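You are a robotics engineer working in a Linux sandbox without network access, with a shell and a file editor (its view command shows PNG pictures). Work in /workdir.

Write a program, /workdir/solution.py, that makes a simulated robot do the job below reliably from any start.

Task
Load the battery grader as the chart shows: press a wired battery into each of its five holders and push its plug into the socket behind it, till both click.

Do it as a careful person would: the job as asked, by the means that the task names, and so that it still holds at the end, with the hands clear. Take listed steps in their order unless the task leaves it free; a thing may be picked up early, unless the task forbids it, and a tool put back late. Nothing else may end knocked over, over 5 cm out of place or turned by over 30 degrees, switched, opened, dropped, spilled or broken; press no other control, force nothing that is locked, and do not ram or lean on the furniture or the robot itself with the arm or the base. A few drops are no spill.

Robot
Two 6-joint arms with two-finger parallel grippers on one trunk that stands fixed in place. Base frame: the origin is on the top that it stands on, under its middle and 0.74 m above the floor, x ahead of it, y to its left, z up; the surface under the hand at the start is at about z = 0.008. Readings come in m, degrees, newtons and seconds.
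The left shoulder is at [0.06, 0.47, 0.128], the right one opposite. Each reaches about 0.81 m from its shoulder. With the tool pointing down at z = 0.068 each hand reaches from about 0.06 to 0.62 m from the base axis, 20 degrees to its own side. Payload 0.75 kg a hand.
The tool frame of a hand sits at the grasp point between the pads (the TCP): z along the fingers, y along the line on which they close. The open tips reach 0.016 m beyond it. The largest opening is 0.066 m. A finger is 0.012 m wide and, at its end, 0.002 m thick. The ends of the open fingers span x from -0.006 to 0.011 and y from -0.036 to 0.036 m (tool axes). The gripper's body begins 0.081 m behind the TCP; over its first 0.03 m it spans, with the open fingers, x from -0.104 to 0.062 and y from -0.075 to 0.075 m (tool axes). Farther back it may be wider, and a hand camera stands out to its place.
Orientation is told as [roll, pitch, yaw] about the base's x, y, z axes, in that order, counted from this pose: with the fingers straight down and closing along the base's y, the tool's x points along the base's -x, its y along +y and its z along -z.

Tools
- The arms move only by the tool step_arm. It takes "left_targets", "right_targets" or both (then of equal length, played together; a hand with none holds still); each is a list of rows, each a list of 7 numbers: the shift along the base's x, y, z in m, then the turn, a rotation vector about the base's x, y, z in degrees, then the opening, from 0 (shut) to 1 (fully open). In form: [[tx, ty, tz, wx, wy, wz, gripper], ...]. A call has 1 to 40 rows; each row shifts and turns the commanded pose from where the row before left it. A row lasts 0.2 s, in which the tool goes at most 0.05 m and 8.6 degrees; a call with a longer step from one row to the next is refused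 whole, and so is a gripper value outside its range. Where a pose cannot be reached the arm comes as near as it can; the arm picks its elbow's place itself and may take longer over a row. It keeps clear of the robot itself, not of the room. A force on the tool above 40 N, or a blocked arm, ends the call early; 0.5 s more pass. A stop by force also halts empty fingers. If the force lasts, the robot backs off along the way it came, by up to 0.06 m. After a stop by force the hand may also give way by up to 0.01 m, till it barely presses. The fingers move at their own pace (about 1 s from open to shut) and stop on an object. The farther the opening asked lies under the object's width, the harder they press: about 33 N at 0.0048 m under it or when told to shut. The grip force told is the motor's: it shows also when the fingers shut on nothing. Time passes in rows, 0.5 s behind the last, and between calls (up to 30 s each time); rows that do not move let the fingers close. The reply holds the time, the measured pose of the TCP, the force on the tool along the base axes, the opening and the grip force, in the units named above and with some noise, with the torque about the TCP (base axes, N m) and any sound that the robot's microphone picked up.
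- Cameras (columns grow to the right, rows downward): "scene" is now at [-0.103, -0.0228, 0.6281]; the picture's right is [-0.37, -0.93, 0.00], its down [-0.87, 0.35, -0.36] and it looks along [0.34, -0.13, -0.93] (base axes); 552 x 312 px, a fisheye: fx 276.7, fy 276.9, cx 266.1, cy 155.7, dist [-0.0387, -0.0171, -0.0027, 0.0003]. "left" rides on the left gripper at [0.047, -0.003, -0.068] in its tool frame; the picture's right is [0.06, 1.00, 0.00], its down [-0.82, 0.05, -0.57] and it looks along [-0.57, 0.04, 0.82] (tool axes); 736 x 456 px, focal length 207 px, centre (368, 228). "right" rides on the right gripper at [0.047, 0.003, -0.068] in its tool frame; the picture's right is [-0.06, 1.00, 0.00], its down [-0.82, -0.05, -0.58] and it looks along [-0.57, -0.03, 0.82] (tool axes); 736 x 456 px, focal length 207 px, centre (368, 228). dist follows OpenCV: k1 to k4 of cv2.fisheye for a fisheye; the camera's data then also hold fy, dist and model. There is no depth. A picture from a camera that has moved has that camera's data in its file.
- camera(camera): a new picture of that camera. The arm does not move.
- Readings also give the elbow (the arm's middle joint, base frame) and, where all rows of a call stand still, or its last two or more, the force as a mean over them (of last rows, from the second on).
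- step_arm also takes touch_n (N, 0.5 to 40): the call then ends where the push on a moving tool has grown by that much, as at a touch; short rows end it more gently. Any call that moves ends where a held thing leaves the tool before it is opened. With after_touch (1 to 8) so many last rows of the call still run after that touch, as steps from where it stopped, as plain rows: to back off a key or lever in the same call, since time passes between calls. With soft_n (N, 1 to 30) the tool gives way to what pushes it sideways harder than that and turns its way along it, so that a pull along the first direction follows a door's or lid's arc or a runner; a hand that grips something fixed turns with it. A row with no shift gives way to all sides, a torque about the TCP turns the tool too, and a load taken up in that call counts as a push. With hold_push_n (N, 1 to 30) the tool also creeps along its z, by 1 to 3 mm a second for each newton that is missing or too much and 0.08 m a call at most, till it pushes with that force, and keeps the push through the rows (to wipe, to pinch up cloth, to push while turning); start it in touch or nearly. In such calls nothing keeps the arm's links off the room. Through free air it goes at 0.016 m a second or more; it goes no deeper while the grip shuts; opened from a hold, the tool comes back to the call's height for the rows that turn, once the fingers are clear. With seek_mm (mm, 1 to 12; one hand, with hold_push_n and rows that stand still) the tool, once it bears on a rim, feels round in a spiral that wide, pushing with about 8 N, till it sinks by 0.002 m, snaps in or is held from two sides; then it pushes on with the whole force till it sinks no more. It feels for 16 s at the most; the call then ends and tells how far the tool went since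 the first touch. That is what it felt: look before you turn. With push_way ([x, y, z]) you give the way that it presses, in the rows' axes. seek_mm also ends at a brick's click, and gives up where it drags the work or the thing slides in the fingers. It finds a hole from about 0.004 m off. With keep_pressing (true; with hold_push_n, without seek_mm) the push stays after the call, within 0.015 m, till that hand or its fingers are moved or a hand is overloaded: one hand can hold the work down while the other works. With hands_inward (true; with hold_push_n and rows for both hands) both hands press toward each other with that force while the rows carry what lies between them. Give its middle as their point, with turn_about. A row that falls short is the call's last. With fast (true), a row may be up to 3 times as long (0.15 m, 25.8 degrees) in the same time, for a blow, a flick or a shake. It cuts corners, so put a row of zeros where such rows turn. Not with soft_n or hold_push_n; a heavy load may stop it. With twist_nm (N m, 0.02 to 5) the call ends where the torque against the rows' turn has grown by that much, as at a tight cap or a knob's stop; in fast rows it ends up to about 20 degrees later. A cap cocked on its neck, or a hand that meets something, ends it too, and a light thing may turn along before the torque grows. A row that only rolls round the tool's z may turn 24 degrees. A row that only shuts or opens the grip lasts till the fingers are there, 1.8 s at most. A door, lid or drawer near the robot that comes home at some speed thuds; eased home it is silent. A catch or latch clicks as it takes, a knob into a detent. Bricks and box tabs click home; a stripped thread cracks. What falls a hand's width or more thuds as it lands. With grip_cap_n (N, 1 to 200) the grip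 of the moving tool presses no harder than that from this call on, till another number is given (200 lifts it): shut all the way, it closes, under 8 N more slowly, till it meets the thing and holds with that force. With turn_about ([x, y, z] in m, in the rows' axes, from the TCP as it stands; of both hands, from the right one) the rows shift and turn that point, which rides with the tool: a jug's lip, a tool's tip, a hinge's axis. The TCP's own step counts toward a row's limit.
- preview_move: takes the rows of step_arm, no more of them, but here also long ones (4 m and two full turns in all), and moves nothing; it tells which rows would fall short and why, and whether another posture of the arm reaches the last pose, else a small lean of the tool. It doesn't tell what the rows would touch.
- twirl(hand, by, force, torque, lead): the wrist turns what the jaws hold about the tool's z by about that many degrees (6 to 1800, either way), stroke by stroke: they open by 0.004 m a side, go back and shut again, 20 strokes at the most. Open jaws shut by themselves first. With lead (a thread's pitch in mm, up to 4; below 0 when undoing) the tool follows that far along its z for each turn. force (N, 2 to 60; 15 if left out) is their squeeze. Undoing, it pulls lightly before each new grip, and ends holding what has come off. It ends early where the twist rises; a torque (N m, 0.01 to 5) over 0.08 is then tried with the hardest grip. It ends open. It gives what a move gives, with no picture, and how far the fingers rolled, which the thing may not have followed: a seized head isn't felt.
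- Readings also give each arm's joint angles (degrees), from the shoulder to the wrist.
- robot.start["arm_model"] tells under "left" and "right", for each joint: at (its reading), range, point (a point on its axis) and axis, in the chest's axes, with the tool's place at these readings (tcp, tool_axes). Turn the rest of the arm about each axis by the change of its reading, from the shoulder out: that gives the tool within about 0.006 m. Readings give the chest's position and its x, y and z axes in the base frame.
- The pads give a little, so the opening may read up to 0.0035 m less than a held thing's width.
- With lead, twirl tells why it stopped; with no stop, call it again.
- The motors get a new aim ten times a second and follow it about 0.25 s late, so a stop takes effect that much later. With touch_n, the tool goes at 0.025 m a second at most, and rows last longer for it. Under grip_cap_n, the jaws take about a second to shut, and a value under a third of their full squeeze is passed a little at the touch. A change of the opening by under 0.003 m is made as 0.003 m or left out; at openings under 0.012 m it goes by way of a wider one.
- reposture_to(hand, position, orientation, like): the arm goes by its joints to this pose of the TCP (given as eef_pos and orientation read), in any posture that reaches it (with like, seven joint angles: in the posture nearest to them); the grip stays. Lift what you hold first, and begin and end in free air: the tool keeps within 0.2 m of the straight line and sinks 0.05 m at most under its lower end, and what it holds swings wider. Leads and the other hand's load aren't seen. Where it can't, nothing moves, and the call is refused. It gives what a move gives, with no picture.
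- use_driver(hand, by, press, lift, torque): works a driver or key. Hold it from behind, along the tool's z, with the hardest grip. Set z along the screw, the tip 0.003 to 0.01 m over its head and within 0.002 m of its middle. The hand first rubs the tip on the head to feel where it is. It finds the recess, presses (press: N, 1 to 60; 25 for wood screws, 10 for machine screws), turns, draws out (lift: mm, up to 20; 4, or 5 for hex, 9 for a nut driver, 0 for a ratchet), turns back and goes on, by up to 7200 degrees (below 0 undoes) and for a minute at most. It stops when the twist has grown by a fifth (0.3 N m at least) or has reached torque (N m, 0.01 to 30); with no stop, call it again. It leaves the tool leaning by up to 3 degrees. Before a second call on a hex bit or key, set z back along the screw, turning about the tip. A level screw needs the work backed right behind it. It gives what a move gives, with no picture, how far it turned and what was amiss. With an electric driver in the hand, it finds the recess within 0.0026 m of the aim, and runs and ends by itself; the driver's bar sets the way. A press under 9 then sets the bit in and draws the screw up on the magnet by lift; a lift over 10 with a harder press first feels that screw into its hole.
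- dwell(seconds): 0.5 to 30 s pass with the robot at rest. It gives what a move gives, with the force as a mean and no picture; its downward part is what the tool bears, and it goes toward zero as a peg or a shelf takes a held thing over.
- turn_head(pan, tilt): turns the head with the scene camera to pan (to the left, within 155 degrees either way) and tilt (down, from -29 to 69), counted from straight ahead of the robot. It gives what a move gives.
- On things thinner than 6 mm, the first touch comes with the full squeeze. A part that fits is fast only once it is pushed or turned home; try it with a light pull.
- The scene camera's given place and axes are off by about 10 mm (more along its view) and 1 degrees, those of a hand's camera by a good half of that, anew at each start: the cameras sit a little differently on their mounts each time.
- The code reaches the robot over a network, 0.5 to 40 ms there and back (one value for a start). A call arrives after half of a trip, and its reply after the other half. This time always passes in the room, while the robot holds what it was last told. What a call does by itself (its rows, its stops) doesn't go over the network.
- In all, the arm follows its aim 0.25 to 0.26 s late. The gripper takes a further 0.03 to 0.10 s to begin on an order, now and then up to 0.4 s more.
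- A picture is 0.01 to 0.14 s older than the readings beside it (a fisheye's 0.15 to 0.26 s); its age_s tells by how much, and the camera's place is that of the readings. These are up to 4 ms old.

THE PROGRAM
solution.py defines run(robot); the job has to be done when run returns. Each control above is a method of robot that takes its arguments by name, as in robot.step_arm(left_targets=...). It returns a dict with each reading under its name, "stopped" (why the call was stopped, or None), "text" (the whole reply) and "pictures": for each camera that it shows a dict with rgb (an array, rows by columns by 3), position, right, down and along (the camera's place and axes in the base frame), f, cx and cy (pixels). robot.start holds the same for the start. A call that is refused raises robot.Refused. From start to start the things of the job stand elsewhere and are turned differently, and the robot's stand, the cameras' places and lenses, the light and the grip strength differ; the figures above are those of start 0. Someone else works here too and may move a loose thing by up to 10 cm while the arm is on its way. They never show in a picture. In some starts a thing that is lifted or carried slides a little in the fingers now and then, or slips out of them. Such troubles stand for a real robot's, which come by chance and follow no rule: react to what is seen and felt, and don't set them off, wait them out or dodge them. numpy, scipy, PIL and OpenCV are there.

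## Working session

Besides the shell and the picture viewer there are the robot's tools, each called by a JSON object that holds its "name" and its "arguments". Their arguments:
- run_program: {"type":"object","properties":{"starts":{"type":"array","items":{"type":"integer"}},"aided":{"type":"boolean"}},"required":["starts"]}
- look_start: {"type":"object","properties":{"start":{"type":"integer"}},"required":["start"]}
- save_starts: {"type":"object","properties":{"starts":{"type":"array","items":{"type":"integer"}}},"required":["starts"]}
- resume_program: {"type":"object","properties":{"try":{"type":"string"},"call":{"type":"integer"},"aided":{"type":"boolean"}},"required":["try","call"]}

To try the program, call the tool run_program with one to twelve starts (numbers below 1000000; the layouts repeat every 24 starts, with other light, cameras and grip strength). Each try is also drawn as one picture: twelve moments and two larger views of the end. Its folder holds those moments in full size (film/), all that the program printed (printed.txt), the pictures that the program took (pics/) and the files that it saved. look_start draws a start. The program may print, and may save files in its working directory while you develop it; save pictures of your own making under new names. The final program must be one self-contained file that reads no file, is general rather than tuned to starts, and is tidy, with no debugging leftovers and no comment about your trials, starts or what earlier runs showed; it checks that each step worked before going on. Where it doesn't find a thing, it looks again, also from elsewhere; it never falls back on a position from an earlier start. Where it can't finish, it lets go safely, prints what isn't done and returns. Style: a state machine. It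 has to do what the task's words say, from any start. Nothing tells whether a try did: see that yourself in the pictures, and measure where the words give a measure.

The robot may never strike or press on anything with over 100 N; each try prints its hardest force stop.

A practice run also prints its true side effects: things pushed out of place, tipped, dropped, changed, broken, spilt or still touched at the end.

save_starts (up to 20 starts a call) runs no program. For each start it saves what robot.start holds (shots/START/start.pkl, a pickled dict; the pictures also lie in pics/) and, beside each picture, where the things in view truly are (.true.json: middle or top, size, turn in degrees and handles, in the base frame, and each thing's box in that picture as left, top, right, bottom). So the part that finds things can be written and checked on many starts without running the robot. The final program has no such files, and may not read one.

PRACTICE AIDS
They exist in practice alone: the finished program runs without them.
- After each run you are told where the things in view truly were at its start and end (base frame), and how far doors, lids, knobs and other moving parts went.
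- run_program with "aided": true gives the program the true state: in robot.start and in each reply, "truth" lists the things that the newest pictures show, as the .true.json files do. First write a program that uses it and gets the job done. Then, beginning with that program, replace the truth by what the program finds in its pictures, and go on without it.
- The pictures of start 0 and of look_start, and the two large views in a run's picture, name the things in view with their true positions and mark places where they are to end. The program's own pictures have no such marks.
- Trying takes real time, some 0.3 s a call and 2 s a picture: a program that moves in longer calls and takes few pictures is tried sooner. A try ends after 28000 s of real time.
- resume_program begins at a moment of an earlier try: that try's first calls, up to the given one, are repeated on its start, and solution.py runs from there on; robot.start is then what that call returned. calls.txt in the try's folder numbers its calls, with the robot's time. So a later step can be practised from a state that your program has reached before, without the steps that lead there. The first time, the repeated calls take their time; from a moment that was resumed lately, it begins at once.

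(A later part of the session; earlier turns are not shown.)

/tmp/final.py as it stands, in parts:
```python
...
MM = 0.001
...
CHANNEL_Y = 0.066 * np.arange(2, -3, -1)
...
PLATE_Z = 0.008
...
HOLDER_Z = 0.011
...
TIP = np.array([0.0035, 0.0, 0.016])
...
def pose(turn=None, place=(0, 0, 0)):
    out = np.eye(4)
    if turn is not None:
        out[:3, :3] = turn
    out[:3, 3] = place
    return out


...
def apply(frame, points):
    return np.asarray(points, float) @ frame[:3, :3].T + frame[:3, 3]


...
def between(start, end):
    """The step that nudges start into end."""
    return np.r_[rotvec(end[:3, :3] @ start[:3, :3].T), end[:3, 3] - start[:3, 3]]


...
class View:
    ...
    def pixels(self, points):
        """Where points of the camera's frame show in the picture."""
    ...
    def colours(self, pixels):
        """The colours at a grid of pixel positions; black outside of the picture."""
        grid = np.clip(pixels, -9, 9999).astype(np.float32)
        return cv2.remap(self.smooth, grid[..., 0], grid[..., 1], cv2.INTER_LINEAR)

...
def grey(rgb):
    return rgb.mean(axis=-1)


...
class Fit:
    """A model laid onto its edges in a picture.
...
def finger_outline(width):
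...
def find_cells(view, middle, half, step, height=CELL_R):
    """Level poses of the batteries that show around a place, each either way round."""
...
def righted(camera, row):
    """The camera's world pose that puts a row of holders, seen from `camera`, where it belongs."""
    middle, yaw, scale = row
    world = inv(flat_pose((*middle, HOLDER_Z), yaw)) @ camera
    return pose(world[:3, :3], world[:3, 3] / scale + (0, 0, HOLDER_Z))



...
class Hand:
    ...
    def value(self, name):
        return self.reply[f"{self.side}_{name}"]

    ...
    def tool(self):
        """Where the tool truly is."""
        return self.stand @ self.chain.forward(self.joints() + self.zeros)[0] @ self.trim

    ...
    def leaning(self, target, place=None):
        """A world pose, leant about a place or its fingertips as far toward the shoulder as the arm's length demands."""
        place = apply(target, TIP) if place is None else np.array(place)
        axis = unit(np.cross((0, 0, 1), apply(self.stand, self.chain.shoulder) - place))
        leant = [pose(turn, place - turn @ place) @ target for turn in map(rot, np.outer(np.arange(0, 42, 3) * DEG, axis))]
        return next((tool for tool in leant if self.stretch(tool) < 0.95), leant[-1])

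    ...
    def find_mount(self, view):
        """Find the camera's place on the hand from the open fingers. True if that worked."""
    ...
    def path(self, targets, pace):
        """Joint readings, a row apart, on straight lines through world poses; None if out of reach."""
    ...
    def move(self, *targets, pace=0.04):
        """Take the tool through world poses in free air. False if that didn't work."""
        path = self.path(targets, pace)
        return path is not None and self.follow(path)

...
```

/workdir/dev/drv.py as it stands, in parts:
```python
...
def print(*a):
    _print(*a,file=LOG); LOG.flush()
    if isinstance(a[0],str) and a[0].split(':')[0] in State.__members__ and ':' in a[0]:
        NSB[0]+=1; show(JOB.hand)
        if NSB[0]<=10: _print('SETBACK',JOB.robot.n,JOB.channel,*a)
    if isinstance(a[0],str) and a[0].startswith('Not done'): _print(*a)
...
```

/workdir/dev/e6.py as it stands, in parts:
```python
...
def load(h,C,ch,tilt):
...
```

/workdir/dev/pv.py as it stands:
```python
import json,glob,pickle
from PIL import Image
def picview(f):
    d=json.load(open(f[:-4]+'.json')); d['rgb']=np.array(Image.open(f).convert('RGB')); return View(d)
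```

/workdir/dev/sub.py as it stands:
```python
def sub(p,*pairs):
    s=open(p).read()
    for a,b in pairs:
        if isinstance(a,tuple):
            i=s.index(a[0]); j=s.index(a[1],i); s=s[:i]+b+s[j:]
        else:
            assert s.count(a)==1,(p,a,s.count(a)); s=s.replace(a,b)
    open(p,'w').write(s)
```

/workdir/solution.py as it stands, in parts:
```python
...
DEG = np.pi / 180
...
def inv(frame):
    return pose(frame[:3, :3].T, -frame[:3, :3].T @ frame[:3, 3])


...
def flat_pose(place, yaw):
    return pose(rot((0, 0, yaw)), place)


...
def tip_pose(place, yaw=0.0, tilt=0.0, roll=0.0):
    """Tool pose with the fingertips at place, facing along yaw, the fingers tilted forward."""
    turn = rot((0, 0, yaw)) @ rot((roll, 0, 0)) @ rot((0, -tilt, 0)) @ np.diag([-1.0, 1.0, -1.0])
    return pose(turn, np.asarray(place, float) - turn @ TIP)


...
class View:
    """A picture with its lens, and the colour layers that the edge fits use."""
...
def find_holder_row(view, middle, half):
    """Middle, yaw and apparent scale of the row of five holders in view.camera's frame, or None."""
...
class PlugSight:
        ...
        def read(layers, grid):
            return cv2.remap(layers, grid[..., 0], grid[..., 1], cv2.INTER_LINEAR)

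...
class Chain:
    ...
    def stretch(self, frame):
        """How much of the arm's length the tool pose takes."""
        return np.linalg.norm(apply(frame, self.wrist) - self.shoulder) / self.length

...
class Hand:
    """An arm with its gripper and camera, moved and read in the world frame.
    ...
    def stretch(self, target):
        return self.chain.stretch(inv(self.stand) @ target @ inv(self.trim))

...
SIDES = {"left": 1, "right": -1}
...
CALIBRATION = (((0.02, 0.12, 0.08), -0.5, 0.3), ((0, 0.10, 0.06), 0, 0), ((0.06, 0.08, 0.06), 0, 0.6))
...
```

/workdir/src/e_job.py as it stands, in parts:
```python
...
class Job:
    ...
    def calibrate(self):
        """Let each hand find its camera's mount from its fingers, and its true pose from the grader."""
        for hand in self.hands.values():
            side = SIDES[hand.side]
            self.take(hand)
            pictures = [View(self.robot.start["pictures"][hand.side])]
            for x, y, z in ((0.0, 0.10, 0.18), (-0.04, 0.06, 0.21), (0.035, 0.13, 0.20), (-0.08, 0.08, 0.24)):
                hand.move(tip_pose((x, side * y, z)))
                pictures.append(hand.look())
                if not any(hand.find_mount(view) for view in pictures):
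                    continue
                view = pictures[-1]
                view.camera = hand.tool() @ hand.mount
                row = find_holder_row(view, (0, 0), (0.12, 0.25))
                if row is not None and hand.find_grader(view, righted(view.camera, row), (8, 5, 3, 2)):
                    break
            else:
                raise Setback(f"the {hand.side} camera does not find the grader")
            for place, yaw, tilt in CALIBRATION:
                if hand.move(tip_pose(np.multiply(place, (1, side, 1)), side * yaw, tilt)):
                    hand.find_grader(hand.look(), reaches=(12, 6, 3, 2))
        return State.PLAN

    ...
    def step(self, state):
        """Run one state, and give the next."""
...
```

```bash
cd /workdir; cat > /tmp/t2.py <<'E'
exec(open('/workdir/solution.py').read())
exec(open('/workdir/dev/pv.py').read())
import os
class R: pass
for d in sorted(glob.glob('/workdir/shots/*'),key=lambda s:int(s.split('/')[-1])):
    r=R(); r.start=pickle.load(open(d+'/start.pkl','rb'))
    v=View(r.start['pictures']['scene']); v.camera=v.told
    row=find_holder_row(v,(0.28,0),(0.3,0.4))
    if row is None: print(d,'none'); continue
    out=[]
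    for side,s in SIDES.items():
        h=Hand(r,side); h.stand=inv(flat_pose((*row[0],0),row[1]))
        out.append([round(float(h.stretch(tip_pose((x,s*y,z)))),2) for x,y,z in ((0.0, 0.10, 0.18), (-0.04, 0.06, 0.21), (0.035, 0.13, 0.20), (-0.08, 0.08, 0.24))]+[round(float(h.stretch(tip_pose(np.multiply(p,(1,s,1)),s*a,b))),2) for p,a,b in CALIBRATION])
    print(d.split('/')[-1],int(d.split('/')[-1])%24,row[0].round(3),round(row[1]/DEG,1),out)
E
python3 /tmp/t2.py
```

```text
0 0 [ 0.352 -0.087] 0.8 [[1.0, 1.05, 1.01, 1.02, 0.84, 0.93, 0.9], [0.81, 0.84, 0.84, 0.82, 0.64, 0.72, 0.66]]
1 1 [ 0.34  -0.018] 0.4 [[0.91, 0.95, 0.92, 0.93, 0.74, 0.83, 0.79], [0.87, 0.91, 0.89, 0.88, 0.7, 0.79, 0.74]]
2 2 [ 0.324 -0.027] -1.3 [[0.91, 0.95, 0.92, 0.93, 0.74, 0.83, 0.79], [0.84, 0.88, 0.86, 0.86, 0.67, 0.76, 0.71]]
3 3 [ 0.315 -0.033] -0.3 [[0.91, 0.95, 0.92, 0.93, 0.74, 0.83, 0.79], [0.83, 0.87, 0.85, 0.85, 0.66, 0.74, 0.7]]
4 4 [ 0.331 -0.015] -0.1 [[0.9, 0.94, 0.91, 0.92, 0.73, 0.82, 0.78], [0.86, 0.9, 0.88, 0.88, 0.69, 0.78, 0.74]]
5 5 [ 0.339 -0.068] 0.4 [[0.97, 1.01, 0.98, 0.99, 0.8, 0.89, 0.86], [0.81, 0.85, 0.84, 0.83, 0.64, 0.72, 0.67]]
6 6 [0.342 0.08 ] 0.2 [[0.8, 0.84, 0.83, 0.82, 0.63, 0.71, 0.66], [0.98, 1.03, 0.99, 1.0, 0.82, 0.91, 0.88]]
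7 7 [ 0.187 -0.076] 0.2 [[0.89, 0.95, 0.88, 0.94, 0.72, 0.81, 0.8], [0.69, 0.75, 0.7, 0.75, 0.51, 0.58, 0.56]]
8 8 [ 0.285 -0.039] -0.9 [[0.89, 0.94, 0.9, 0.92, 0.72, 0.81, 0.78], [0.8, 0.84, 0.81, 0.83, 0.62, 0.71, 0.67]]
9 9 [ 0.271 -0.077] -0.1 [[0.93, 0.99, 0.93, 0.97, 0.77, 0.86, 0.83], [0.74, 0.79, 0.76, 0.78, 0.56, 0.65, 0.6]]
10 10 [ 0.316 -0.044] 1.4 [[0.92, 0.97, 0.93, 0.95, 0.75, 0.84, 0.81], [0.82, 0.86, 0.84, 0.84, 0.65, 0.73, 0.68]]
11 11 [ 0.293 -0.065] -0.6 [[0.93, 0.98, 0.94, 0.96, 0.76, 0.85, 0.82], [0.77, 0.82, 0.79, 0.81, 0.6, 0.68, 0.64]]
12 12 [ 0.334 -0.028] -0.2 [[0.91, 0.96, 0.93, 0.93, 0.75, 0.84, 0.8], [0.85, 0.89, 0.87, 0.87, 0.68, 0.77, 0.72]]
13 13 [ 0.285 -0.084] -0.5 [[0.95, 1.0, 0.95, 0.98, 0.79, 0.87, 0.85], [0.75, 0.79, 0.77, 0.78, 0.57, 0.65, 0.6]]
14 14 [ 0.272 -0.108] -1.1 [[0.97, 1.03, 0.97, 1.01, 0.81, 0.9, 0.88], [0.71, 0.76, 0.73, 0.75, 0.53, 0.61, 0.56]]
15 15 [ 0.281 -0.075] 1.9 [[0.93, 0.99, 0.93, 0.97, 0.77, 0.86, 0.84], [0.76, 0.8, 0.78, 0.79, 0.58, 0.66, 0.61]]
16 16 [ 0.322 -0.091] -0.1 [[0.98, 1.03, 0.99, 1.01, 0.82, 0.91, 0.88], [0.77, 0.81, 0.8, 0.79, 0.6, 0.68, 0.62]]
17 17 [ 0.332 -0.02 ] -0.6 [[0.9, 0.95, 0.92, 0.92, 0.74, 0.83, 0.78], [0.86, 0.9, 0.87, 0.88, 0.69, 0.77, 0.73]]
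18 18 [ 0.273 -0.082] -0.2 [[0.94, 0.99, 0.94, 0.98, 0.78, 0.86, 0.84], [0.74, 0.79, 0.76, 0.78, 0.56, 0.64, 0.6]]
19 19 [ 0.27  -0.082] -0.3 [[0.94, 0.99, 0.94, 0.97, 0.77, 0.86, 0.84], [0.74, 0.78, 0.76, 0.77, 0.56, 0.64, 0.59]]
20 20 [ 0.296 -0.066] -0.5 [[0.93, 0.98, 0.94, 0.96, 0.77, 0.86, 0.83], [0.78, 0.82, 0.8, 0.8, 0.6, 0.68, 0.64]]
21 21 [ 0.123 -0.027] 0.4 [[0.8, 0.87, 0.79, 0.88, 0.63, 0.71, 0.71], [0.73, 0.8, 0.72, 0.81, 0.55, 0.63, 0.63]]
22 22 [ 0.326 -0.035] -0.4 [[0.92, 0.96, 0.93, 0.94, 0.75, 0.84, 0.8], [0.84, 0.88, 0.85, 0.86, 0.66, 0.75, 0.7]]
23 23 [ 0.307 -0.084] -0.6 [[0.96, 1.01, 0.97, 0.99, 0.8, 0.89, 0.86], [0.77, 0.81, 0.79, 0.79, 0.59, 0.67, 0.62]]
59 11 [ 0.316 -0.082] 0.2 [[0.97, 1.02, 0.97, 0.99, 0.8, 0.89, 0.86], [0.78, 0.82, 0.8, 0.8, 0.6, 0.69, 0.63]]
900 12 [ 0.318 -0.039] -0.3 [[0.92, 0.96, 0.93, 0.94, 0.75, 0.84, 0.8], [0.82, 0.87, 0.84, 0.85, 0.65, 0.74, 0.69]]
901 13 [ 0.273 -0.088] -0.9 [[0.95, 1.0, 0.95, 0.98, 0.78, 0.87, 0.85], [0.73, 0.78, 0.75, 0.77, 0.55, 0.63, 0.59]]
902 14 [ 0.279 -0.063] 0.9 [[0.92, 0.97, 0.92, 0.95, 0.75, 0.84, 0.82], [0.77, 0.81, 0.79, 0.8, 0.59, 0.67, 0.63]]
903 15 [ 0.288 -0.079] -0.5 [[0.94, 1.0, 0.95, 0.98, 0.78, 0.87, 0.84], [0.75, 0.8, 0.78, 0.79, 0.57, 0.66, 0.61]]
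904 16 [ 0.319 -0.091] -0.1 [[0.98, 1.03, 0.99, 1.01, 0.82, 0.91, 0.88], [0.77, 0.81, 0.8, 0.79, 0.59, 0.68, 0.62]]
905 17 [ 0.347 -0.025] 0.2 [[0.92, 0.96, 0.94, 0.94, 0.76, 0.84, 0.8], [0.87, 0.9, 0.89, 0.88, 0.7, 0.78, 0.73]]
906 18 [ 0.281 -0.067] -0.6 [[0.92, 0.98, 0.93, 0.96, 0.76, 0.85, 0.82], [0.76, 0.81, 0.78, 0.8, 0.58, 0.67, 0.63]]
907 19 [ 0.293 -0.082] -1.3 [[0.95, 1.0, 0.96, 0.98, 0.79, 0.88, 0.85], [0.76, 0.8, 0.78, 0.79, 0.58, 0.66, 0.61]]
908 20 [ 0.289 -0.083] -1.0 [[0.95, 1.0, 0.96, 0.98, 0.79, 0.88, 0.85], [0.75, 0.8, 0.77, 0.78, 0.57, 0.65, 0.61]]
909 21 [ 0.124 -0.038] -0.2 [[0.81, 0.89, 0.8, 0.89, 0.65, 0.72, 0.73], [0.71, 0.79, 0.71, 0.79, 0.54, 0.61, 0.61]]
910 22 [ 0.332 -0.045] 0.9 [[0.93, 0.98, 0.94, 0.96, 0.77, 0.86, 0.82], [0.83, 0.87, 0.85, 0.85, 0.66, 0.75, 0.69]]
911 23 [ 0.318 -0.065] -0.4 [[0.95, 0.99, 0.96, 0.97, 0.78, 0.87, 0.84], [0.8, 0.84, 0.82, 0.82, 0.62, 0.71, 0.66]]
912 0 [ 0.328 -0.07 ] -0.6 [[0.96, 1.01, 0.97, 0.98, 0.8, 0.89, 0.85], [0.8, 0.84, 0.82, 0.82, 0.62, 0.71, 0.66]]
913 1 [ 0.326 -0.023] -0.4 [[0.9, 0.95, 0.92, 0.92, 0.73, 0.82, 0.78], [0.85, 0.89, 0.87, 0.87, 0.68, 0.76, 0.72]]
914 2 [ 0.333 -0.028] 0.0 [[0.91, 0.96, 0.93, 0.93, 0.75, 0.84, 0.8], [0.85, 0.89, 0.87, 0.87, 0.68, 0.77, 0.72]]
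915 3 [ 0.31 -0.03] 0.1 [[0.9, 0.94, 0.91, 0.92, 0.73, 0.82, 0.78], [0.83, 0.87, 0.85, 0.85, 0.66, 0.74, 0.7]]
916 4 [ 0.307 -0.017] 0.8 [[0.88, 0.93, 0.89, 0.91, 0.71, 0.8, 0.76], [0.84, 0.88, 0.86, 0.87, 0.67, 0.76, 0.71]]
917 5 [ 0.332 -0.077] 0.4 [[0.97, 1.02, 0.98, 1.0, 0.81, 0.9, 0.87], [0.8, 0.83, 0.82, 0.81, 0.62, 0.71, 0.65]]
918 6 [0.349 0.068] 0.1 [[0.82, 0.86, 0.85, 0.84, 0.65, 0.74, 0.68], [0.98, 1.02, 0.99, 0.99, 0.81, 0.9, 0.87]]
919 7 [ 0.187 -0.074] 0.8 [[0.88, 0.95, 0.87, 0.94, 0.72, 0.8, 0.8], [0.69, 0.76, 0.7, 0.75, 0.51, 0.59, 0.56]]
920 8 [ 0.282 -0.021] -0.1 [[0.87, 0.92, 0.88, 0.9, 0.7, 0.78, 0.75], [0.82, 0.86, 0.83, 0.85, 0.64, 0.73, 0.69]]
921 9 [ 0.297 -0.092] 0.3 [[0.97, 1.02, 0.97, 1.0, 0.8, 0.89, 0.87], [0.75, 0.79, 0.78, 0.78, 0.57, 0.65, 0.6]]
922 10 [ 0.318 -0.016] 0.4 [[0.89, 0.93, 0.9, 0.91, 0.72, 0.81, 0.77], [0.85, 0.89, 0.87, 0.87, 0.68, 0.77, 0.72]]
923 11 [ 0.29  -0.076] 0.9 [[0.94, 0.99, 0.94, 0.97, 0.78, 0.86, 0.84], [0.76, 0.8, 0.79, 0.79, 0.58, 0.67, 0.62]]
924 12 [ 0.326 -0.046] 0.1 [[0.93, 0.98, 0.94, 0.95, 0.76, 0.85, 0.82], [0.82, 0.86, 0.84, 0.84, 0.65, 0.74, 0.69]]
925 13 [ 0.279 -0.097] 0.8 [[0.96, 1.02, 0.96, 1.0, 0.8, 0.89, 0.87], [0.73, 0.77, 0.75, 0.76, 0.55, 0.63, 0.58]]
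926 14 [ 0.273 -0.056] 0.1 [[0.9, 0.96, 0.91, 0.94, 0.74, 0.83, 0.8], [0.77, 0.82, 0.79, 0.8, 0.59, 0.67, 0.63]]
927 15 [ 0.274 -0.084] -1.1 [[0.94, 1.0, 0.95, 0.98, 0.78, 0.87, 0.84], [0.74, 0.79, 0.76, 0.78, 0.56, 0.64, 0.6]]
928 16 [ 0.341 -0.076] 1.0 [[0.98, 1.02, 0.98, 1.0, 0.81, 0.9, 0.87], [0.81, 0.84, 0.84, 0.82, 0.63, 0.72, 0.66]]
929 17 [ 0.337 -0.033] 0.1 [[0.92, 0.97, 0.94, 0.94, 0.76, 0.85, 0.81], [0.85, 0.89, 0.87, 0.87, 0.68, 0.76, 0.71]]
930 18 [ 0.263 -0.078] -0.0 [[0.93, 0.98, 0.93, 0.97, 0.76, 0.85, 0.83], [0.74, 0.79, 0.76, 0.78, 0.56, 0.64, 0.6]]
931 19 [ 0.264 -0.099] -0.1 [[0.96, 1.01, 0.95, 0.99, 0.79, 0.88, 0.86], [0.72, 0.76, 0.74, 0.75, 0.53, 0.61, 0.57]]
932 20 [ 0.282 -0.081] 0.4 [[0.94, 1.0, 0.94, 0.98, 0.78, 0.87, 0.84], [0.75, 0.79, 0.77, 0.78, 0.57, 0.65, 0.61]]
933 21 [ 0.142 -0.032] 0.3 [[0.81, 0.88, 0.8, 0.88, 0.64, 0.72, 0.72], [0.73, 0.8, 0.72, 0.8, 0.55, 0.63, 0.62]]
934 22 [ 0.345 -0.028] -0.1 [[0.92, 0.97, 0.94, 0.94, 0.76, 0.85, 0.81], [0.86, 0.9, 0.88, 0.88, 0.69, 0.78, 0.73]]
935 23 [ 0.337 -0.083] 0.1 [[0.98, 1.03, 0.99, 1.01, 0.82, 0.91, 0.88], [0.8, 0.83, 0.82, 0.81, 0.62, 0.71, 0.65]]
936 0 [ 0.341 -0.088] -0.0 [[0.99, 1.04, 1.0, 1.01, 0.83, 0.92, 0.89], [0.79, 0.83, 0.82, 0.81, 0.62, 0.7, 0.65]]
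937 1 [ 0.337 -0.014] -0.4 [[0.9, 0.94, 0.92, 0.92, 0.73, 0.82, 0.78], [0.87, 0.91, 0.88, 0.89, 0.7, 0.79, 0.74]]
938 2 [ 0.316 -0.028] 0.1 [[0.9, 0.95, 0.91, 0.93, 0.73, 0.82, 0.79], [0.84, 0.88, 0.85, 0.86, 0.66, 0.75, 0.7]]
939 3 [ 0.337 -0.025] 0.5 [[0.91, 0.96, 0.93, 0.93, 0.75, 0.84, 0.8], [0.86, 0.9, 0.88, 0.87, 0.69, 0.77, 0.73]]
720029 5 [ 0.334 -0.093] -1.4 [[1.0, 1.04, 1.0, 1.02, 0.83, 0.93, 0.89], [0.78, 0.82, 0.81, 0.8, 0.61, 0.69, 0.63]]
```

```bash
cd /workdir; sed -n '/    def inspect/,/    def mend/p' src/e_job.py | grep -v '^\s*\(note\|keep\)('
```

```text
    def inspect(self):
        """Find each new battery's pose, the end from which its lead leaves, and the lead."""
        for battery in sorted(self.loose, key=lambda battery: battery.spot[1, 3]):
            if battery.inspected:
                continue
            self.take(self.hands[battery.side])
            heights = (CELL_R, 0.025, TOP_Z + CELL_R) if ground(battery.spot[:3, 3], 0.04) else (CELL_R,)
            views = self.look_at(battery.spot[:3, 3], HIGH + STEEP)
            cells = (self.see_cell(view, battery.spot, 0.05, heights) for view in views[::-1])
            cell = next((cell for cell in cells if cell is not None), None)
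            if cell is None or any(distance(cell, seat_pose(channel)) < 0.008 for channel in self.seated):
                continue
            ends = cell, reversed_pose(cell)
            odds = [root_odds(views, end) for end in ends]
            if max(odds) > max(min(odds), 0) + 0.15:
                battery.pose = ends[np.argmax(odds)]
                battery.lead, score = self.follow_lead(views, battery.pose)[0]
                battery.pieces, battery.inspected = lone_pieces(views, battery.lead), score > 0.15
                battery.towed = any(distance(cell, spot) < 0.05 for spot in self.towed_to)
        return State.CHOOSE

    def holders_for_curled(self, batteries, free):
        """For each battery with a curled lead a holder, such that the plugs lie in the open and no leads cross."""
        def cost(battery, channel):
            place = apply(seat_pose(channel), battery.tail())
            crowd = sum(ground(place, margin) > PLATE_Z for margin in (0.01, 0.02, 0.03, 0.04, 0.05))
            return crowd + 3 * self.failures["holder", channel]

        curled = sorted(filter(Battery.curled, batteries), key=lambda battery: -battery.tail()[1])[:len(free)]
        holders = []
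        for battery in curled:
            left = (channel for channel in free if channel not in holders)
            holders.append(min(left, key=lambda channel: cost(battery, channel)))
        return dict(zip(curled, sorted(holders)))

    def troubles_at(self, battery):
        return sum(distance(battery.pose, spot) < 0.02 for spot in self.bad_spots)

    def choose(self):
        """Choose the next battery and its holder: from the top down, from the middle out, curled leads last."""
        known = [battery for battery in self.loose if battery.lead is not None]
        if not known:
            self.loose = []
            raise Setback("no loose battery and its lead can be made out")
        covers = {one: sum(one.lies_under(two) for two in known if two is not one) for one in known}
        battery = min(known, key=lambda one: (self.troubles_at(one), covers[one], one.curled(), abs(one.pose[1, 3])))
        mates = [other for other in known if other.side == battery.side]
        inward = sorted(CHANNELS)[::SIDES[battery.side]]
        free = [channel for channel in inward if channel not in self.seated][:len(mates)]
        kept = self.holders_for_curled(mates, free)
        inmost = min(free[::-1], key=lambda channel: (channel in kept.values(), self.failures["holder", channel] // 3))
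        self.channel = kept.get(battery, inmost)
        self.battery = battery
        self.loose.remove(battery)
        self.take(self.hands[battery.side])
        self.bad_spots.append(battery.pose)
        tries = self.troubles_at(battery)
        return State.FETCH if tries % 3 == 0 or battery.tucked() and tries < 3 else State.PICK_CELL

    def open_strip(self):
        """The near end of a strip of bench that is clear of the grader, the robot, the chart and other batteries."""
        hand = self.hand
        others = [apply(other.spot, np.outer((-1, 0, 1), CELL_HALF * AHEAD)) for other in self.loose]
        others = np.vstack([np.empty((0, 3))] + others + [other.lead for other in self.loose if other.lead is not None])
        shoulder = apply(hand.stand, hand.chain.shoulder)[:2]

        def room(end):
            along, across = (others[:, :2] - end).T
            free = np.min(np.abs(across[np.abs(along - 0.13) < 0.17]), initial=0.05)
            return min(free, np.linalg.norm(end - shoulder) - 0.18, abs(shoulder[1]) + 0.07 - abs(end[1]))

        return max((np.array([x, SIDES[hand.side] * y]) for x, least in ((-0.09, 0.26), (0.04, 0.35))
                    for y in np.arange(least, 0.44, 0.02)), key=room)

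    def fetch(self):
        """Lift a battery by its lead, which pulls that straight, and lay it out on open bench."""
        need(self.channel not in self.plugged, "a battery whose plug is in cannot be taken")
        hand, lead = self.hand, self.battery.lead
        x, y = self.open_strip()

        def routes(tool, _):
            start, angles = apply(tool, TIP), tool_angles(tool)
            for share in (1, 0.5, 0):
                lift = [tip_pose((*(start + min(t, share) * (lead[0] - start))[:2], z),
                                 *(angles + t * ((0, 35 * DEG, 0) - angles)))
                        for t, z in ((0, start[2] + 0.02), (0.5, 0.11), (1, 0.16), (1, TOWING[0][1]))]
                yield lift + [tip_pose((x + ahead, y, z), 0, min(3 * z, 35 * DEG)) for ahead, z in TOWING]

        route = self.pinch_lead([hand], self.battery.pieces, routes)
        need(hand.move(*route, pace=0.012), "the battery is caught")
        self.failures["battery"] += 1
        self.towed_to.append(pose(None, (x + 0.11, y, 0)))
        self.release(0.024)
        return State.SURVEY

    def holding(self, cell, held):
        """The tool pose that has the battery at `cell`, rolled about its axis as far as the reach demands."""
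        tools = [cell @ pose(rot((-SIDES[self.hand.side] * roll * DEG, 0, 0))) @ inv(held) for roll in range(0, 45, 3)]
        return next((tool for tool in tools if self.hand.stretch(tool) < 0.95), tools[-1])

    def laying_path(self, grasp, held):
        """Tool poses that lift a battery till its lead hangs free, set its plug on the grader and end over the holder.

        A battery whose plug is in already stays low.
        """
        seat = seat_pose(self.channel)
        path = [self.holding(pitched(shifted(seat, x=x, z=z), pitch * DEG), held) for x, z, pitch in LAYING]
        return [shifted(grasp, z=0.04)] + path[-2:] if self.channel in self.plugged else [shifted(grasp, z=LIFT)] + path

    def pick_cell(self):
        """Take the chosen battery by its sides, looking at it again on the way down."""
        hand, cell = self.hand, self.battery.pose
        self.rise(hand)
        hand.opening = 0.04
        for roll, tilt in product((0, 20, -20), (15, 25, 5, -10)):
            hold = tip_pose(CELL_HOLD, 0, tilt * DEG, roll * DEG)
            grasp, held = cell @ hold, squared(inv(hold))
            home = self.holding(seat_pose(self.channel), held)
            path = [shifted(grasp, z=0.12), grasp, *self.laying_path(grasp, held), home]
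            if is_clear(shifted(grasp, z=0.015), 0.03) and hand.reaches(*path):
                break
        else:
            return State.FETCH
        need(hand.move(shifted(grasp, z=0.12), shifted(grasp, z=0.04)), "the way to the battery is blocked")
        for opening in (0.034, 0.028):
            seen = self.see_cell(hand.look(), cell, 0.02, (cell[2, 3],))
            need(seen is not None and distance(seen, cell) < 0.02 and seen[:3, 0] @ cell[:3, 0] > 0.95,
                 "the battery is no longer where it was")
            cell, hand.opening = seen, opening
            hand.settle(shifted(cell @ hold, z=0.02), 1.5 * MM, 3)
        self.take_hold(cell @ hold, CELL_GRIP)
        self.held = squared(inv(hand.tool()) @ cell)
        return State.CARRY_CELL

    def carry_cell(self):
        """Bring the battery over its holder, its lead toward the socket."""
        hand = self.hand
        path = self.laying_path(hand.tool(), self.held)
        for poses, pace in ((path[:1], 0.012), (path[1:2], 0.025), (path[2:], 0.015)):
            need(hand.move(*poses, pace=pace), "the way to the holder is blocked")
            need(self.holds(CELL_GRIP), "the battery has slipped out")
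        return State.PRESS_CELL

    def press_cell(self):
        """Line the battery up as it now lies in the fingers, and press it in till it clicks."""
        hand, seat = self.hand, shifted(seat_pose(self.channel), x=0.5 * MM)  # the arm swings back as it presses
        self.see_held_cell()
        hand.move(shifted(self.holding(seat, self.held), z=0.024), pace=0.015)
        self.see_held_cell()
        target, middle = self.holding(seat, self.held), self.held[:3, 3]
        need(hand.approach(shifted(target, z=0.012), middle, DOWN, 0.008), "the battery does not get over its holder")
        if not hand.press(target, middle, DOWN, CELL_FORCES):
            self.failures["holder", self.channel] += 1
            hand.move(shifted(target, z=0.03), pace=0.015)
            self.see_held_cell()
            raise Setback("the battery did not click into its holder")
        self.seated[self.channel] = self.battery
        self.failures["battery"] = 0
        self.release(0.03)
        return State.PLAN

    def check_cell(self):
        """See that a battery is still in its holder, and down at both ends."""
        self.channel = self.goal
        seat = seat_pose(self.channel)
        self.take(self.hands_for(seat)[0])
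        views = self.look_at(seat[:3, 3], STEEP[::2])
        need(views, "the holder cannot be looked at")
        spread = [1e-4, 10 * DEG, 0.3 * DEG, 2 * MM, 0.2 * MM, 5 * MM]
        fits = [Fit(view, cell_outline, view.camera, seat, spread, (12, 6, 3, 2)) for view in views]
        cell = nudged(seat, np.mean([fit.step for fit in fits], axis=0))
        lift = cell[2, 3] - seat[2, 3]
        rise = lift + max(lift, abs(cell[2, 0]) * CELL_HALF)
        if max(fit.count for fit in fits) < 32 or distance(cell, seat) > 4 * MM:
            del self.seated[self.channel]
            raise Setback("the battery has left its holder")
        if rise > (3.4 + 0.5 * self.failures["seat", self.channel]) * MM:
            self.failures["seat", self.channel] += 1
            self.mending = self.holding(cell, inv(tip_pose(CELL_HOLD, 0, 15 * DEG))), CELL_GRIP, RESEATING_FORCES
            return State.MEND
        return State.CHECK_PLUG if self.channel in self.plugged else State.FIND_PLUG

    # The plugs.

    def swing(self, tool, point, length, end):
        """Tool poses that lift a held point of the lead, unwind it over the lead's root, and lay it out to `end`.

        A lead that strays into the lanes of others goes high, over their leads.
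        """
        root = apply(seat_pose(self.channel), CELL_HALF * AHEAD)
        start, ways = apply(tool, point) - root, np.diff(self.lead[:int(length / LEAD_STEP):3], axis=0)
        angles, final = tool_angles(tool), tool_angles(end)
        angles[0] = np.unwrap(np.r_[0, np.arctan2(ways[:, 1], ways[:, 0]), angles[0]])[-1]
        passed = np.vstack([AHEAD, self.lead[3:int(length / LEAD_STEP)] - root, start])
        bearing = np.unwrap(np.arctan2(passed[:, 1], passed[:, 0]))[-1]
        strays = np.abs(np.clip(self.lead[:, 1], CHANNEL_Y[-1], CHANNEL_Y[0]) - root[1]).max() > LANE
        summit = length * np.array((0.38, 0, 0.7) if strays else (0.7, 0, 0.46))
        path = [shifted(tool, *(-0.006 * unit(start[:2])), 0.012)]
        for t in np.linspace(1, 0, int(max(abs(angles[0]), abs(bearing)) / 0.5) + 2):
            turn = tip_pose(root, *(final + t * (angles - final)))[:3, :3]
            path.append(pose(turn, root + rot((0, 0, t * bearing)) @ summit - turn @ point))
        return path + [end]

    def plugging_path(self, hand, plug, held):
        """Tool poses that bring a plug to the front of its socket.

        It comes in from the top of the grader and a little askew, so that the lead bows away from the middle.
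        """
        y, side = CHANNEL_Y[self.channel], 1 if self.channel < 3 else -1
        top, *way = [pitched(flat_pose((x, y + side * aside, z), side * yaw * DEG), pitch * DEG) @ inv(held)
                     for x, aside, z, yaw, pitch in PLUGGING]
        on_top = plug[0, 3] > PANEL_X - 0.01 and abs(plug[1, 3] - y) < LANE and plug[2, 3] > TOP_Z and plug[0, 0] > 0.5
        tool = plug @ inv(held)
        lift = [shifted(tool, -0.006, 0, 0.012)] if on_top else self.swing(tool, held[:3, 3], LEAD_LENGTH, top)
        return list(map(hand.leaning, lift + way))

    def find_plug(self):
        """Follow a seated battery's lead to its plug."""
        seat, home = seat_pose(self.channel), socket_pose(self.channel)
        self.take(self.hands_for(home)[0])
        if self.seated[self.channel].tail()[0] < 0.12:
            self.views = self.look_at((0.05, seat[1, 3], PLATE_Z), STEEP)
        else:
            self.views = self.look_at((0.15, seat[1, 3], TOP_Z), SLANT)
        need(len(self.views) > 1, "the lead cannot be looked at")
        for stations in (None, STEEP, SLANT):
            if stations:
                self.views += self.look_at(self.lead[-1], stations)
            neighbours = [seat_pose(other) for other in self.seated if abs(other - self.channel) == 1]
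            traces = self.follow_lead(self.views, seat, neighbours)
            self.plug, score, self.lead = locate_plug(self.views, traces)
            off_socket = np.linalg.norm(apply(self.plug, NOSE_TIP) - apply(home, PLUG_NOSE[0] * AHEAD))
            if off_socket < 4 * MM and self.plug[0, 0] > 0.95:
                return State.CHECK_PLUG
            foreign = any(np.linalg.norm(between(socket_pose(other), self.plug)[3:]) < 0.012 for other in self.plugged)
            if score > (55 if stations is None else 42) and not foreign and belongs(self.views, self.plug, self.lead):
                return State.RELAY if self.failures["in a row", self.goal] > 1 else State.PICK_PLUG
        self.plug, self.lead = None, traces[0][0]
        return State.RELAY

    def relay(self):
        """Lay a lead whose plug cannot be taken straight ahead, up to the top of the grader."""
        root = apply(seat_pose(self.channel), CELL_HALF * AHEAD)
        self.failures["in a row", self.goal] = 0

        def routes(tool, length):
            for height, tilt in product((0.048, 0.06), (20, 0, 35)):
                place = root + 0.91 * length * unit(np.array([0.11, 0, height]))
                yield self.swing(tool, TIP - (0, 0, 0.005), length, tip_pose(place, 0, tilt * DEG))

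        fixed = [trace_lead(self.views, seat_pose(other))[0][0] for other in self.plugged]
        pieces = lone_pieces(self.views, self.lead, fixed)
        route = self.pinch_lead(self.hands_for(socket_pose(self.channel)), pieces, routes)
        need(self.hand.move(*route[:-1], pace=0.012) and self.hand.move(route[-1], pace=0.008), "the lead is caught")
        self.failures[self.goal] += 1
        self.release(0.024)
        return State.CHECK_CELL if self.failures[self.goal] < TRIES else State.PLAN

    def roll_cell(self):
        """Roll a battery in its holder, which turns its plug flat by way of the lead."""
        seat, angle = seat_pose(self.channel), twist(self.plug)
        hand, hold = self.hands_for(seat)[0], tip_pose((0.002, 0, -0.001), 0, 22 * DEG)
        rolls = [roll for roll in np.arange(-21, 22, 3) * DEG if hand.stretch(rolled(seat, roll) @ hold) < 0.96]
        rolls = sorted(rolls, key=abs)[:round(abs(angle) / (3 * DEG)) + 1]
        tools = [rolled(seat, roll) @ hold for roll in sorted(rolls, key=lambda roll: -angle * roll)]
        self.failures["roll", self.channel] += 1
        if len(tools) > 2 and self.come_near(hand, tools[0], 0.025, tools[1:]):
            hand.find_grader(hand.look())
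            self.take_hold(tools[0], CELL_GRIP)
            hand.move(*tools[1::2], tools[-1])
            self.press_home(RESEATING_FORCES)
            self.release(0.025)
        return State.CHECK_CELL

    def come_to_plug(self):
        """Bring a hand close to the best grasp on the plug that it can carry on from. Gives that grasp, or None."""
        home = socket_pose(self.channel)
        for (plug, angles), hand in product(plug_grasps(self.plug), self.hands_for(home)):
            hold = plug_hold(plug, angles)
            grasp, held = plug @ hold, squared(inv(hold))
            path = self.plugging_path(hand, grasp @ held, held)
            if (is_clear(grasp, 0.021, self.plugged) and can_carry(hand, [grasp] + path)
                    and hand.can_link([home @ inv(held)]) and self.come_near(hand, grasp, 0.03, path)):
                return plug, angles, hold
        return None

    def see_plug(self, guess, doubt):
        """The pose of the plug before the open fingers."""
        view = self.hand.look()
        self.hand.find_grader(view)
        plug, score = fit_plug(sights_of([view], (2, 1.3, 0.8)), guess, np.r_[5 * DEG, doubt, 5 * DEG, [1.5 * MM] * 3])
        need(score > 12, "the plug is no longer where it was")
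        return plug

    def pick_plug(self):
        """Take the plug by its sides, looking at it again on the way down."""
        for _ in range(2):
            if self.plug[2, 3] > TOP_Z and abs(twist(self.plug)) > 20 * DEG and self.failures["roll", self.channel] < 6:
                return State.ROLL_CELL
            grasp = self.come_to_plug()
            if grasp is None:
                return State.RELAY
            guess, angles, hold = grasp
            self.plug = self.see_plug(guess, 10 * DEG)
            askew = angles[::2].any() and np.linalg.norm(between(guess, self.plug)[:3]) > 10 * DEG
            if not askew and self.hand.can_link([self.plug @ hold]):
                break
        hand = self.hand
        hand.opening = 0.022
        for _ in range(3):
            hand.settle(drawn_back(self.plug @ hold, 0.008), 1 * MM, 4)
            guess, self.plug = self.plug, self.see_plug(self.plug, 5 * DEG)
            if np.linalg.norm(apply(self.plug @ hold, TIP) - apply(guess @ hold, TIP)) < 2.5 * MM:
                break
        plug = self.plug
        deeper = plug_hold(plug, angles)
        self.take_hold(plug @ (hold if deeper is None else deeper), PLUG_GRIP)
        self.held = squared(inv(hand.tool()) @ plug)
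        return State.CARRY_PLUG

    def carry_plug(self):
        """Bring the plug before its socket, and see how it lies in the fingers."""
        hand = self.hand
        *over, front = self.plugging_path(hand, hand.tool() @ self.held, self.held)
        need(hand.move(*over, pace=0.012) and hand.settle(over[-1], 4 * MM, 3) and hand.move(front, pace=0.012),
             "the way to the socket is blocked")
        self.held, self.touches = self.see_held_plug().pose, 0
        return State.TOUCH_PANEL

    def nose_at(self, depth, height=0):
        """The tool pose that has the plug's nose that deep in the panel and that far over the socket's middle."""
        return shifted(socket_pose(self.channel), x=PLUG_BODY[1, 0] - NOSE_TIP[0] + depth, z=height) @ inv(self.held)

    def touch_panel(self):
        """A picture tells only along which ray the plug's tip lies; a light touch over the socket tells how far.

        The tip counts as seen only before the plain yellow between the hole and the mark's upper edge.
        """
        hand, nose = self.hand, apply(self.held, NOSE_TIP)
        self.touches += 1
        need(self.touches < 5, "the plug does not click into its socket")
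        need(hand.approach(self.nose_at(-0.003, 0.0047), nose, AHEAD, 0.010), "the plug does not get to the panel")
        hand.press(self.nose_at(0.005, 0.0047), nose, AHEAD, TOUCH_FORCES, stay=True)
        fit = self.see_held_plug()
        on_yellow = np.count_nonzero(fit.matched[:, 9] == SHADED_YELLOW) >= 8
        held = fit.pose if on_yellow else pitched(self.held, 6 * DEG)
        eye, edge = apply(hand.tool(), hand.mount[:3, 3]), apply(hand.tool() @ held, PLUG_NOSE[1] * (1, 0, 1))
        shift = (edge - eye) * (PANEL_X - edge[0]) / (edge - eye)[0]
        self.held = shifted(held, *(hand.tool()[:3, :3].T @ shift))
        hand.relax()
        need(np.linalg.norm(shift) < 0.007, "the plug does not touch the panel where it should")
        need(is_clear(self.nose_at(0.003), 0.011), "the fingers hold the plug too near to its nose")
        return State.PUSH_PLUG if on_yellow and (edge + shift)[2] > SOCKET_Z + 4.4 * MM else State.TOUCH_PANEL

    def push_plug(self):
        """Push a plug till it clicks. One that comes away at a light pull is aimed anew; one that sticks is left in."""
        hand, nose = self.hand, apply(self.held, NOSE_TIP)
        need(hand.approach(self.nose_at(-0.001), nose, AHEAD, 0.012), "the plug does not get to its socket")
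        if hand.press(self.nose_at(0.007), nose, AHEAD, PLUG_FORCES, entered=6.3 * MM):
            self.plugged.add(self.channel)
            self.clicked.add(self.channel)
            self.failures[self.goal] = min(self.failures[self.goal], TRIES - 3)
            self.release(0.022)
            return State.PLAN
        hand.move(self.nose_at(-0.012), pace=0.01)
        if apply(hand.tool(), nose)[0] < PANEL_X - 2 * MM:
            self.held = self.see_held_plug().pose
            return State.TOUCH_PANEL
        hand.relax()
        self.release(0.022)
        return State.CHECK_PLUG

    def check_plug(self):
        """See from above that a plug is all the way in its socket. It must have clicked, too."""
        home = socket_pose(self.channel)
        views = self.look_at(home[:3, 3], OVERHEAD)
        need(views, "the socket cannot be looked at")
        gap, score = plug_gap(views, home)
        if score < -5 * len(views):
            self.plugged.discard(self.channel)
            self.clicked.discard(self.channel)
        need(score > 8 * len(views), "the plug is not seen in its socket")
        self.plugged.add(self.channel)
        if gap > 3 * MM or self.channel not in self.clicked:
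            self.mending = shifted(home, x=-gap) @ tip_pose((0.007, 0, -0.0045), 0, 30 * DEG), PLUG_GRIP, PLUG_FORCES
            return State.MEND
        self.checked.add(self.channel)
        return State.PLAN

    # Setbacks, and the end.

    def mend(self):
```

{"name": "save_starts", "arguments": {"starts": [240000,240005,240006,240014,240016,240023,240024,240029,240030,240038,240040,240047,240048,240053,240054,240062,240064,240071,240021,240007]}}

```text
shots/240000: start.pkl, pics/000_scene.true.json, pics/000_right.true.json, pics/000_left.true.json
shots/240005: start.pkl, pics/000_scene.true.json, pics/000_right.true.json, pics/000_left.true.json
shots/240006: start.pkl, pics/000_scene.true.json, pics/000_right.true.json, pics/000_left.true.json
shots/240014: start.pkl, pics/000_scene.true.json, pics/000_right.true.json, pics/000_left.true.json
shots/240016: start.pkl, pics/000_scene.true.json, pics/000_right.true.json, pics/000_left.true.json
shots/240023: start.pkl, pics/000_scene.true.json, pics/000_right.true.json, pics/000_left.true.json
shots/240024: start.pkl, pics/000_scene.true.json, pics/000_right.true.json, pics/000_left.true.json
shots/240029: start.pkl, pics/000_scene.true.json, pics/000_right.true.json, pics/000_left.true.json
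shots/240030: start.pkl, pics/000_scene.true.json, pics/000_right.true.json, pics/000_left.true.json
shots/240038: start.pkl, pics/000_scene.true.json, pics/000_right.true.json, pics/000_left.true.json
shots/240040: start.pkl, pics/000_scene.true.json, pics/000_right.true.json, pics/000_left.true.json
shots/240047: start.pkl, pics/000_scene.true.json, pics/000_right.true.json, pics/000_left.true.json
shots/240048: start.pkl, pics/000_scene.true.json, pics/000_right.true.json, pics/000_left.true.json
shots/240053: start.pkl, pics/000_scene.true.json, pics/000_right.true.json, pics/000_left.true.json
shots/240054: start.pkl, pics/000_scene.true.json, pics/000_right.true.json, pics/000_left.true.json
shots/240062: start.pkl, pics/000_scene.true.json, pics/000_right.true.json, pics/000_left.true.json
shots/240064: start.pkl, pics/000_scene.true.json, pics/000_right.true.json, pics/000_left.true.json
shots/240071: start.pkl, pics/000_scene.true.json, pics/000_right.true.json, pics/000_left.true.json
shots/240021: start.pkl, pics/000_scene.true.json, pics/000_right.true.json, pics/000_left.true.json
shots/240007: start.pkl, pics/000_scene.true.json, pics/000_right.true.json, pics/000_left.true.json
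```

```bash
cd /workdir; python3 - <<'E'
exec(open("dev/sub.py").read())
sub('src/e_job.py',
 ("                hand.move(tip_pose((x, side * y, z)))\n", "                hand.move(hand.leaning(tip_pose((x, side * y, z)), (0, 0, HOLDER_Z)))\n"),
 ("                if hand.move(tip_pose(np.multiply(place, (1, side, 1)), side * yaw, tilt)):\n", "                if hand.move(hand.leaning(tip_pose(np.multiply(place, (1, side, 1)), side * yaw, tilt))):\n"))
E
python3 dev/final.py; diff bak/final_v2.py solution.py
cat > dev/screen.py <<'E'
# screen saved starts: stand, reach, finger fit, light
import sys,os
exec(open('/workdir/solution.py').read())
exec(open('/workdir/dev/pv.py').read())
from multiprocessing import Pool
class R: pass
def one(d):
    r=R(); r.start=pickle.load(open(d+'/start.pkl','rb')); n=int(d.split('/')[-1])
    v=View(r.start['pictures']['scene']); v.camera=v.told
    row=find_holder_row(v,(0.28,0),(0.3,0.4))
    o=dict(n=n,lay=n%24,row=None)
    if row is None: return o
    o['row']=row[0].round(3); v.camera=righted(v.told,row)
    cells=[c for c in find_cells(v,(-0.08,0),(0.33,0.66),2*MM) if abs(c[1,3]+row[0][1])<0.6]; o['cells']=len(cells)
    o['cellsb']=[(c[:2,3]+row[0]).round(3) for c in cells]
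    plate=v.colours(v.pixels(apply(inv(v.camera),np.array([[(0.08,y,PLATE_Z) for y in CHANNEL_Y]])))).mean(axis=(0,1)); o['scene']=plate.round()
    for side,s in SIDES.items():
        h=Hand(r,side); h.stand=inv(flat_pose((*row[0],0),row[1])); w=View(r.start['pictures'][side])
        outline=finger_outline(h.value('width')); shifts=0.007*(np.indices((3,3,3)).reshape(3,-1).T-1)
        fits=[Fit(w,outline,h.mount,pose(None,sh),[0.5*DEG]*3+[0.008]*3,(16,8,4,2,2),TIP) for sh in shifts]
        best=max(fits,key=lambda f:f.count); h.find_mount(w)
        st=h.stretch(tip_pose((0,s*0.1,0.18)))
        w.camera=h.tool()@h.mount; c0=w.camera.copy(); rw=find_holder_row(w,(0,0),(0.12,0.25)); err=col=cnt=None
        if rw is not None:
            g=righted(w.camera,rw); f=Fit(w,grader_outline,g,np.eye(4),np.r_[[4*DEG]*3,[12*MM]*3],(8,5,3,2),g[:3,3]); cnt=f.count; w.camera=inv(f.pose)@g
            err=round(np.linalg.norm(between(c0,w.camera)[:3])/DEG,1)
            col=w.colours(w.pixels(apply(inv(w.camera),np.array([[(0.0,y+0.033,PLATE_Z) for y in CHANNEL_Y[1:]]])))).mean(axis=(0,1)).round()
        g=grey(w.rgb.astype(np.float32)); gm=np.hypot(*np.gradient(g))
        o[side]=dict(mount=best.count,good=sum(f.count>=46 for f in fits),off=round(np.linalg.norm(best.step[3:])/MM,1),st=round(st,3),err=err,cnt=cnt,col=col,f=round(w.focal[0]),
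                     sharp=round(float(np.percentile(gm,99.5)/np.percentile(g,90)),3),noise=round(float(np.median(np.abs(g-cv2.GaussianBlur(g,(0,0),1.5)))),2))
    return o
if __name__=='__main__':
    cache='/workdir/dev/screen.pkl'; C=pickle.load(open(cache,'rb')) if os.path.exists(cache) else {}
    todo=[d for d in glob.glob('/workdir/shots/*') if int(d.split('/')[-1]) not in C]
    with Pool(4) as p:
        for o in p.map(one,todo): C[o['n']]=o
    pickle.dump(C,open(cache,'wb'))
    O=list(C.values()); print(len(O),'starts; no row:',[o['n'] for o in O if o['row'] is None]); O=[o for o in O if o['row'] is not None]
    print('cells != 5:',[(o['n'],o['cells']) for o in O if o['cells']!=5])
    H=[(o,s,o[s]) for o in O for s in SIDES]
    def top(name,key,k=6):
        L=sorted([(float(key(h)),o['n'],o['lay'],s[0]) for o,s,h in H if h['col'] is not None or name.split()[-1] in ('mount','good','off','st','sharp','noise','f')])[:k]
        print(name,' '.join('%g:%d/%d%s'%(round(abs(a),3),b,c,d) for a,b,c,d in L))
    top('low mount',lambda h:h['mount']); top('low good',lambda h:h['good']); top('high off',lambda h:-h['off']); top('high st',lambda h:-h['st'],10)
    top('high err',lambda h:-h['err']); top('low cnt',lambda h:h['cnt']); top('dark',lambda h:h['col'].mean()); top('bright',lambda h:-h['col'].mean())
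    top('blue cast',lambda h:-h['col'][2]/h['col'][0]); top('red cast',lambda h:h['col'][2]/h['col'][0]); top('low sharp',lambda h:h['sharp']); top('high noise',lambda h:-h['noise'])
    top('low f',lambda h:h['f']); top('high f',lambda h:-h['f'])
    print('hand row missing:',sum(h['col'] is None for o,s,h in H),'of',len(H))
    print('near:',sorted((float(o['row'][0]),o['n']) for o in O)[:4])
E
nproc; time OMP_NUM_THREADS=1 python3 dev/screen.py
```

```text
once: ['calibrate', 'carry_cell', 'carry_plug', 'check_cell', 'check_plug', 'choose', 'fetch', 'find_plug', 'finish', 'inspect', 'mend', 'pick_cell', 'pick_plug', 'press_cell', 'push_plug', 'relay', 'roll_cell', 'touch_panel']
undefined: set()
attributes never read: set()
2083 lines; over 120: 0 over 130: 0 max 120
1566c1566
<                 hand.move(tip_pose((x, side * y, z)))
---
>                 hand.move(hand.leaning(tip_pose((x, side * y, z)), (0, 0, HOLDER_Z)))
1578c1578
<                 if hand.move(tip_pose(np.multiply(place, (1, side, 1)), side * yaw, tilt)):
---
>                 if hand.move(hand.leaning(tip_pose(np.multiply(place, (1, side, 1)), side * yaw, tilt))):
2
86 starts; no row: []
cells != 5: [(240030, 6), (918, 7), (240007, 4), (6, 7), (929, 4)]
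low mount 47:7/7l 48:15/15r 48:20/20r 48:913/1r 48:932/20l 48:933/21l
low good 1:937/1l 2:9/9l 3:938/2l 4:7/7l 4:933/21r 4:240038/14l
high off 18.1:934/22r 17.3:15/15r 16.8:240029/5l 16.2:924/12l 15.9:4/4l 15.9:923/11r
high st 1.011:240064/16l 1.005:240005/5l 1:0/0l 0.996:720029/5l 0.994:936/0l 0.991:240047/23l 0.987:240000/0l 0.984:6/6r 0.984:16/16l 0.984:935/23l
high err 8.1:913/1l 7.6:907/19l 6.5:19/19l 5.1:916/4r 5:931/19l 4.8:15/15r
low cnt 88:931/19l 95:907/19l 97:914/2l 97:240016/16l 105:918/6l 106:906/18l
dark 123.333:915/3r 129:905/17l 135.333:932/20r 136:240054/6r 139.333:22/22l 140.333:915/3l
bright 233:3/3l 230.333:23/23r 229.333:14/14r 228.333:906/18l 227.667:927/15r 222.667:19/19l
blue cast 1.186:908/20l 1.079:920/8r 1.051:240064/16r 1.05:10/10r 1.049:908/20r 1.043:901/13r
red cast 0.764:18/18l 0.774:240014/14l 0.785:19/19r 0.812:240005/5l 0.812:18/18r 0.82:240016/16r
low sharp 0.269:910/22r 0.273:917/5l 0.274:9/9r 0.274:926/14r 0.28:906/18l 0.283:932/20l
high noise 1.79:9/9l 1.78:927/15l 1.77:935/23r 1.74:905/17r 1.71:907/19r 1.71:915/3r
low f 207:0/0l 207:0/0r 207:1/1l 207:1/1r 207:2/2l 207:2/2r
high f 207:0/0l 207:0/0r 207:1/1l 207:1/1r 207:2/2l 207:2/2r
hand row missing: 33 of 172
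near: [(0.123, 21), (0.124, 909), (0.14, 240021), (0.142, 933)]
real	1m47.109s
user	3m26.856s
sys	0m2.995s
```

{"name": "save_starts", "arguments": {"starts": [240072,240077,240078,240081,240088,240095,240096,240101,240102,240105,240112,240119,240120,240125,240126,240133,240136,240143,240045,240069]}}

```text
shots/240072: start.pkl, pics/000_scene.true.json, pics/000_right.true.json, pics/000_left.true.json
shots/240077: start.pkl, pics/000_scene.true.json, pics/000_right.true.json, pics/000_left.true.json
shots/240078: start.pkl, pics/000_scene.true.json, pics/000_right.true.json, pics/000_left.true.json
shots/240081: start.pkl, pics/000_scene.true.json, pics/000_right.true.json, pics/000_left.true.json
shots/240088: start.pkl, pics/000_scene.true.json, pics/000_right.true.json, pics/000_left.true.json
shots/240095: start.pkl, pics/000_scene.true.json, pics/000_right.true.json, pics/000_left.true.json
shots/240096: start.pkl, pics/000_scene.true.json, pics/000_right.true.json, pics/000_left.true.json
shots/240101: start.pkl, pics/000_scene.true.json, pics/000_right.true.json, pics/000_left.true.json
shots/240102: start.pkl, pics/000_scene.true.json, pics/000_right.true.json, pics/000_left.true.json
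shots/240105: start.pkl, pics/000_scene.true.json, pics/000_right.true.json, pics/000_left.true.json
shots/240112: start.pkl, pics/000_scene.true.json, pics/000_right.true.json, pics/000_left.true.json
shots/240119: start.pkl, pics/000_scene.true.json, pics/000_right.true.json, pics/000_left.true.json
shots/240120: start.pkl, pics/000_scene.true.json, pics/000_right.true.json, pics/000_left.true.json
shots/240125: start.pkl, pics/000_scene.true.json, pics/000_right.true.json, pics/000_left.true.json
shots/240126: start.pkl, pics/000_scene.true.json, pics/000_right.true.json, pics/000_left.true.json
shots/240133: start.pkl, pics/000_scene.true.json, pics/000_right.true.json, pics/000_left.true.json
shots/240136: start.pkl, pics/000_scene.true.json, pics/000_right.true.json, pics/000_left.true.json
shots/240143: start.pkl, pics/000_scene.true.json, pics/000_right.true.json, pics/000_left.true.json
shots/240045: start.pkl, pics/000_scene.true.json, pics/000_right.true.json, pics/000_left.true.json
shots/240069: start.pkl, pics/000_scene.true.json, pics/000_right.true.json, pics/000_left.true.json
```

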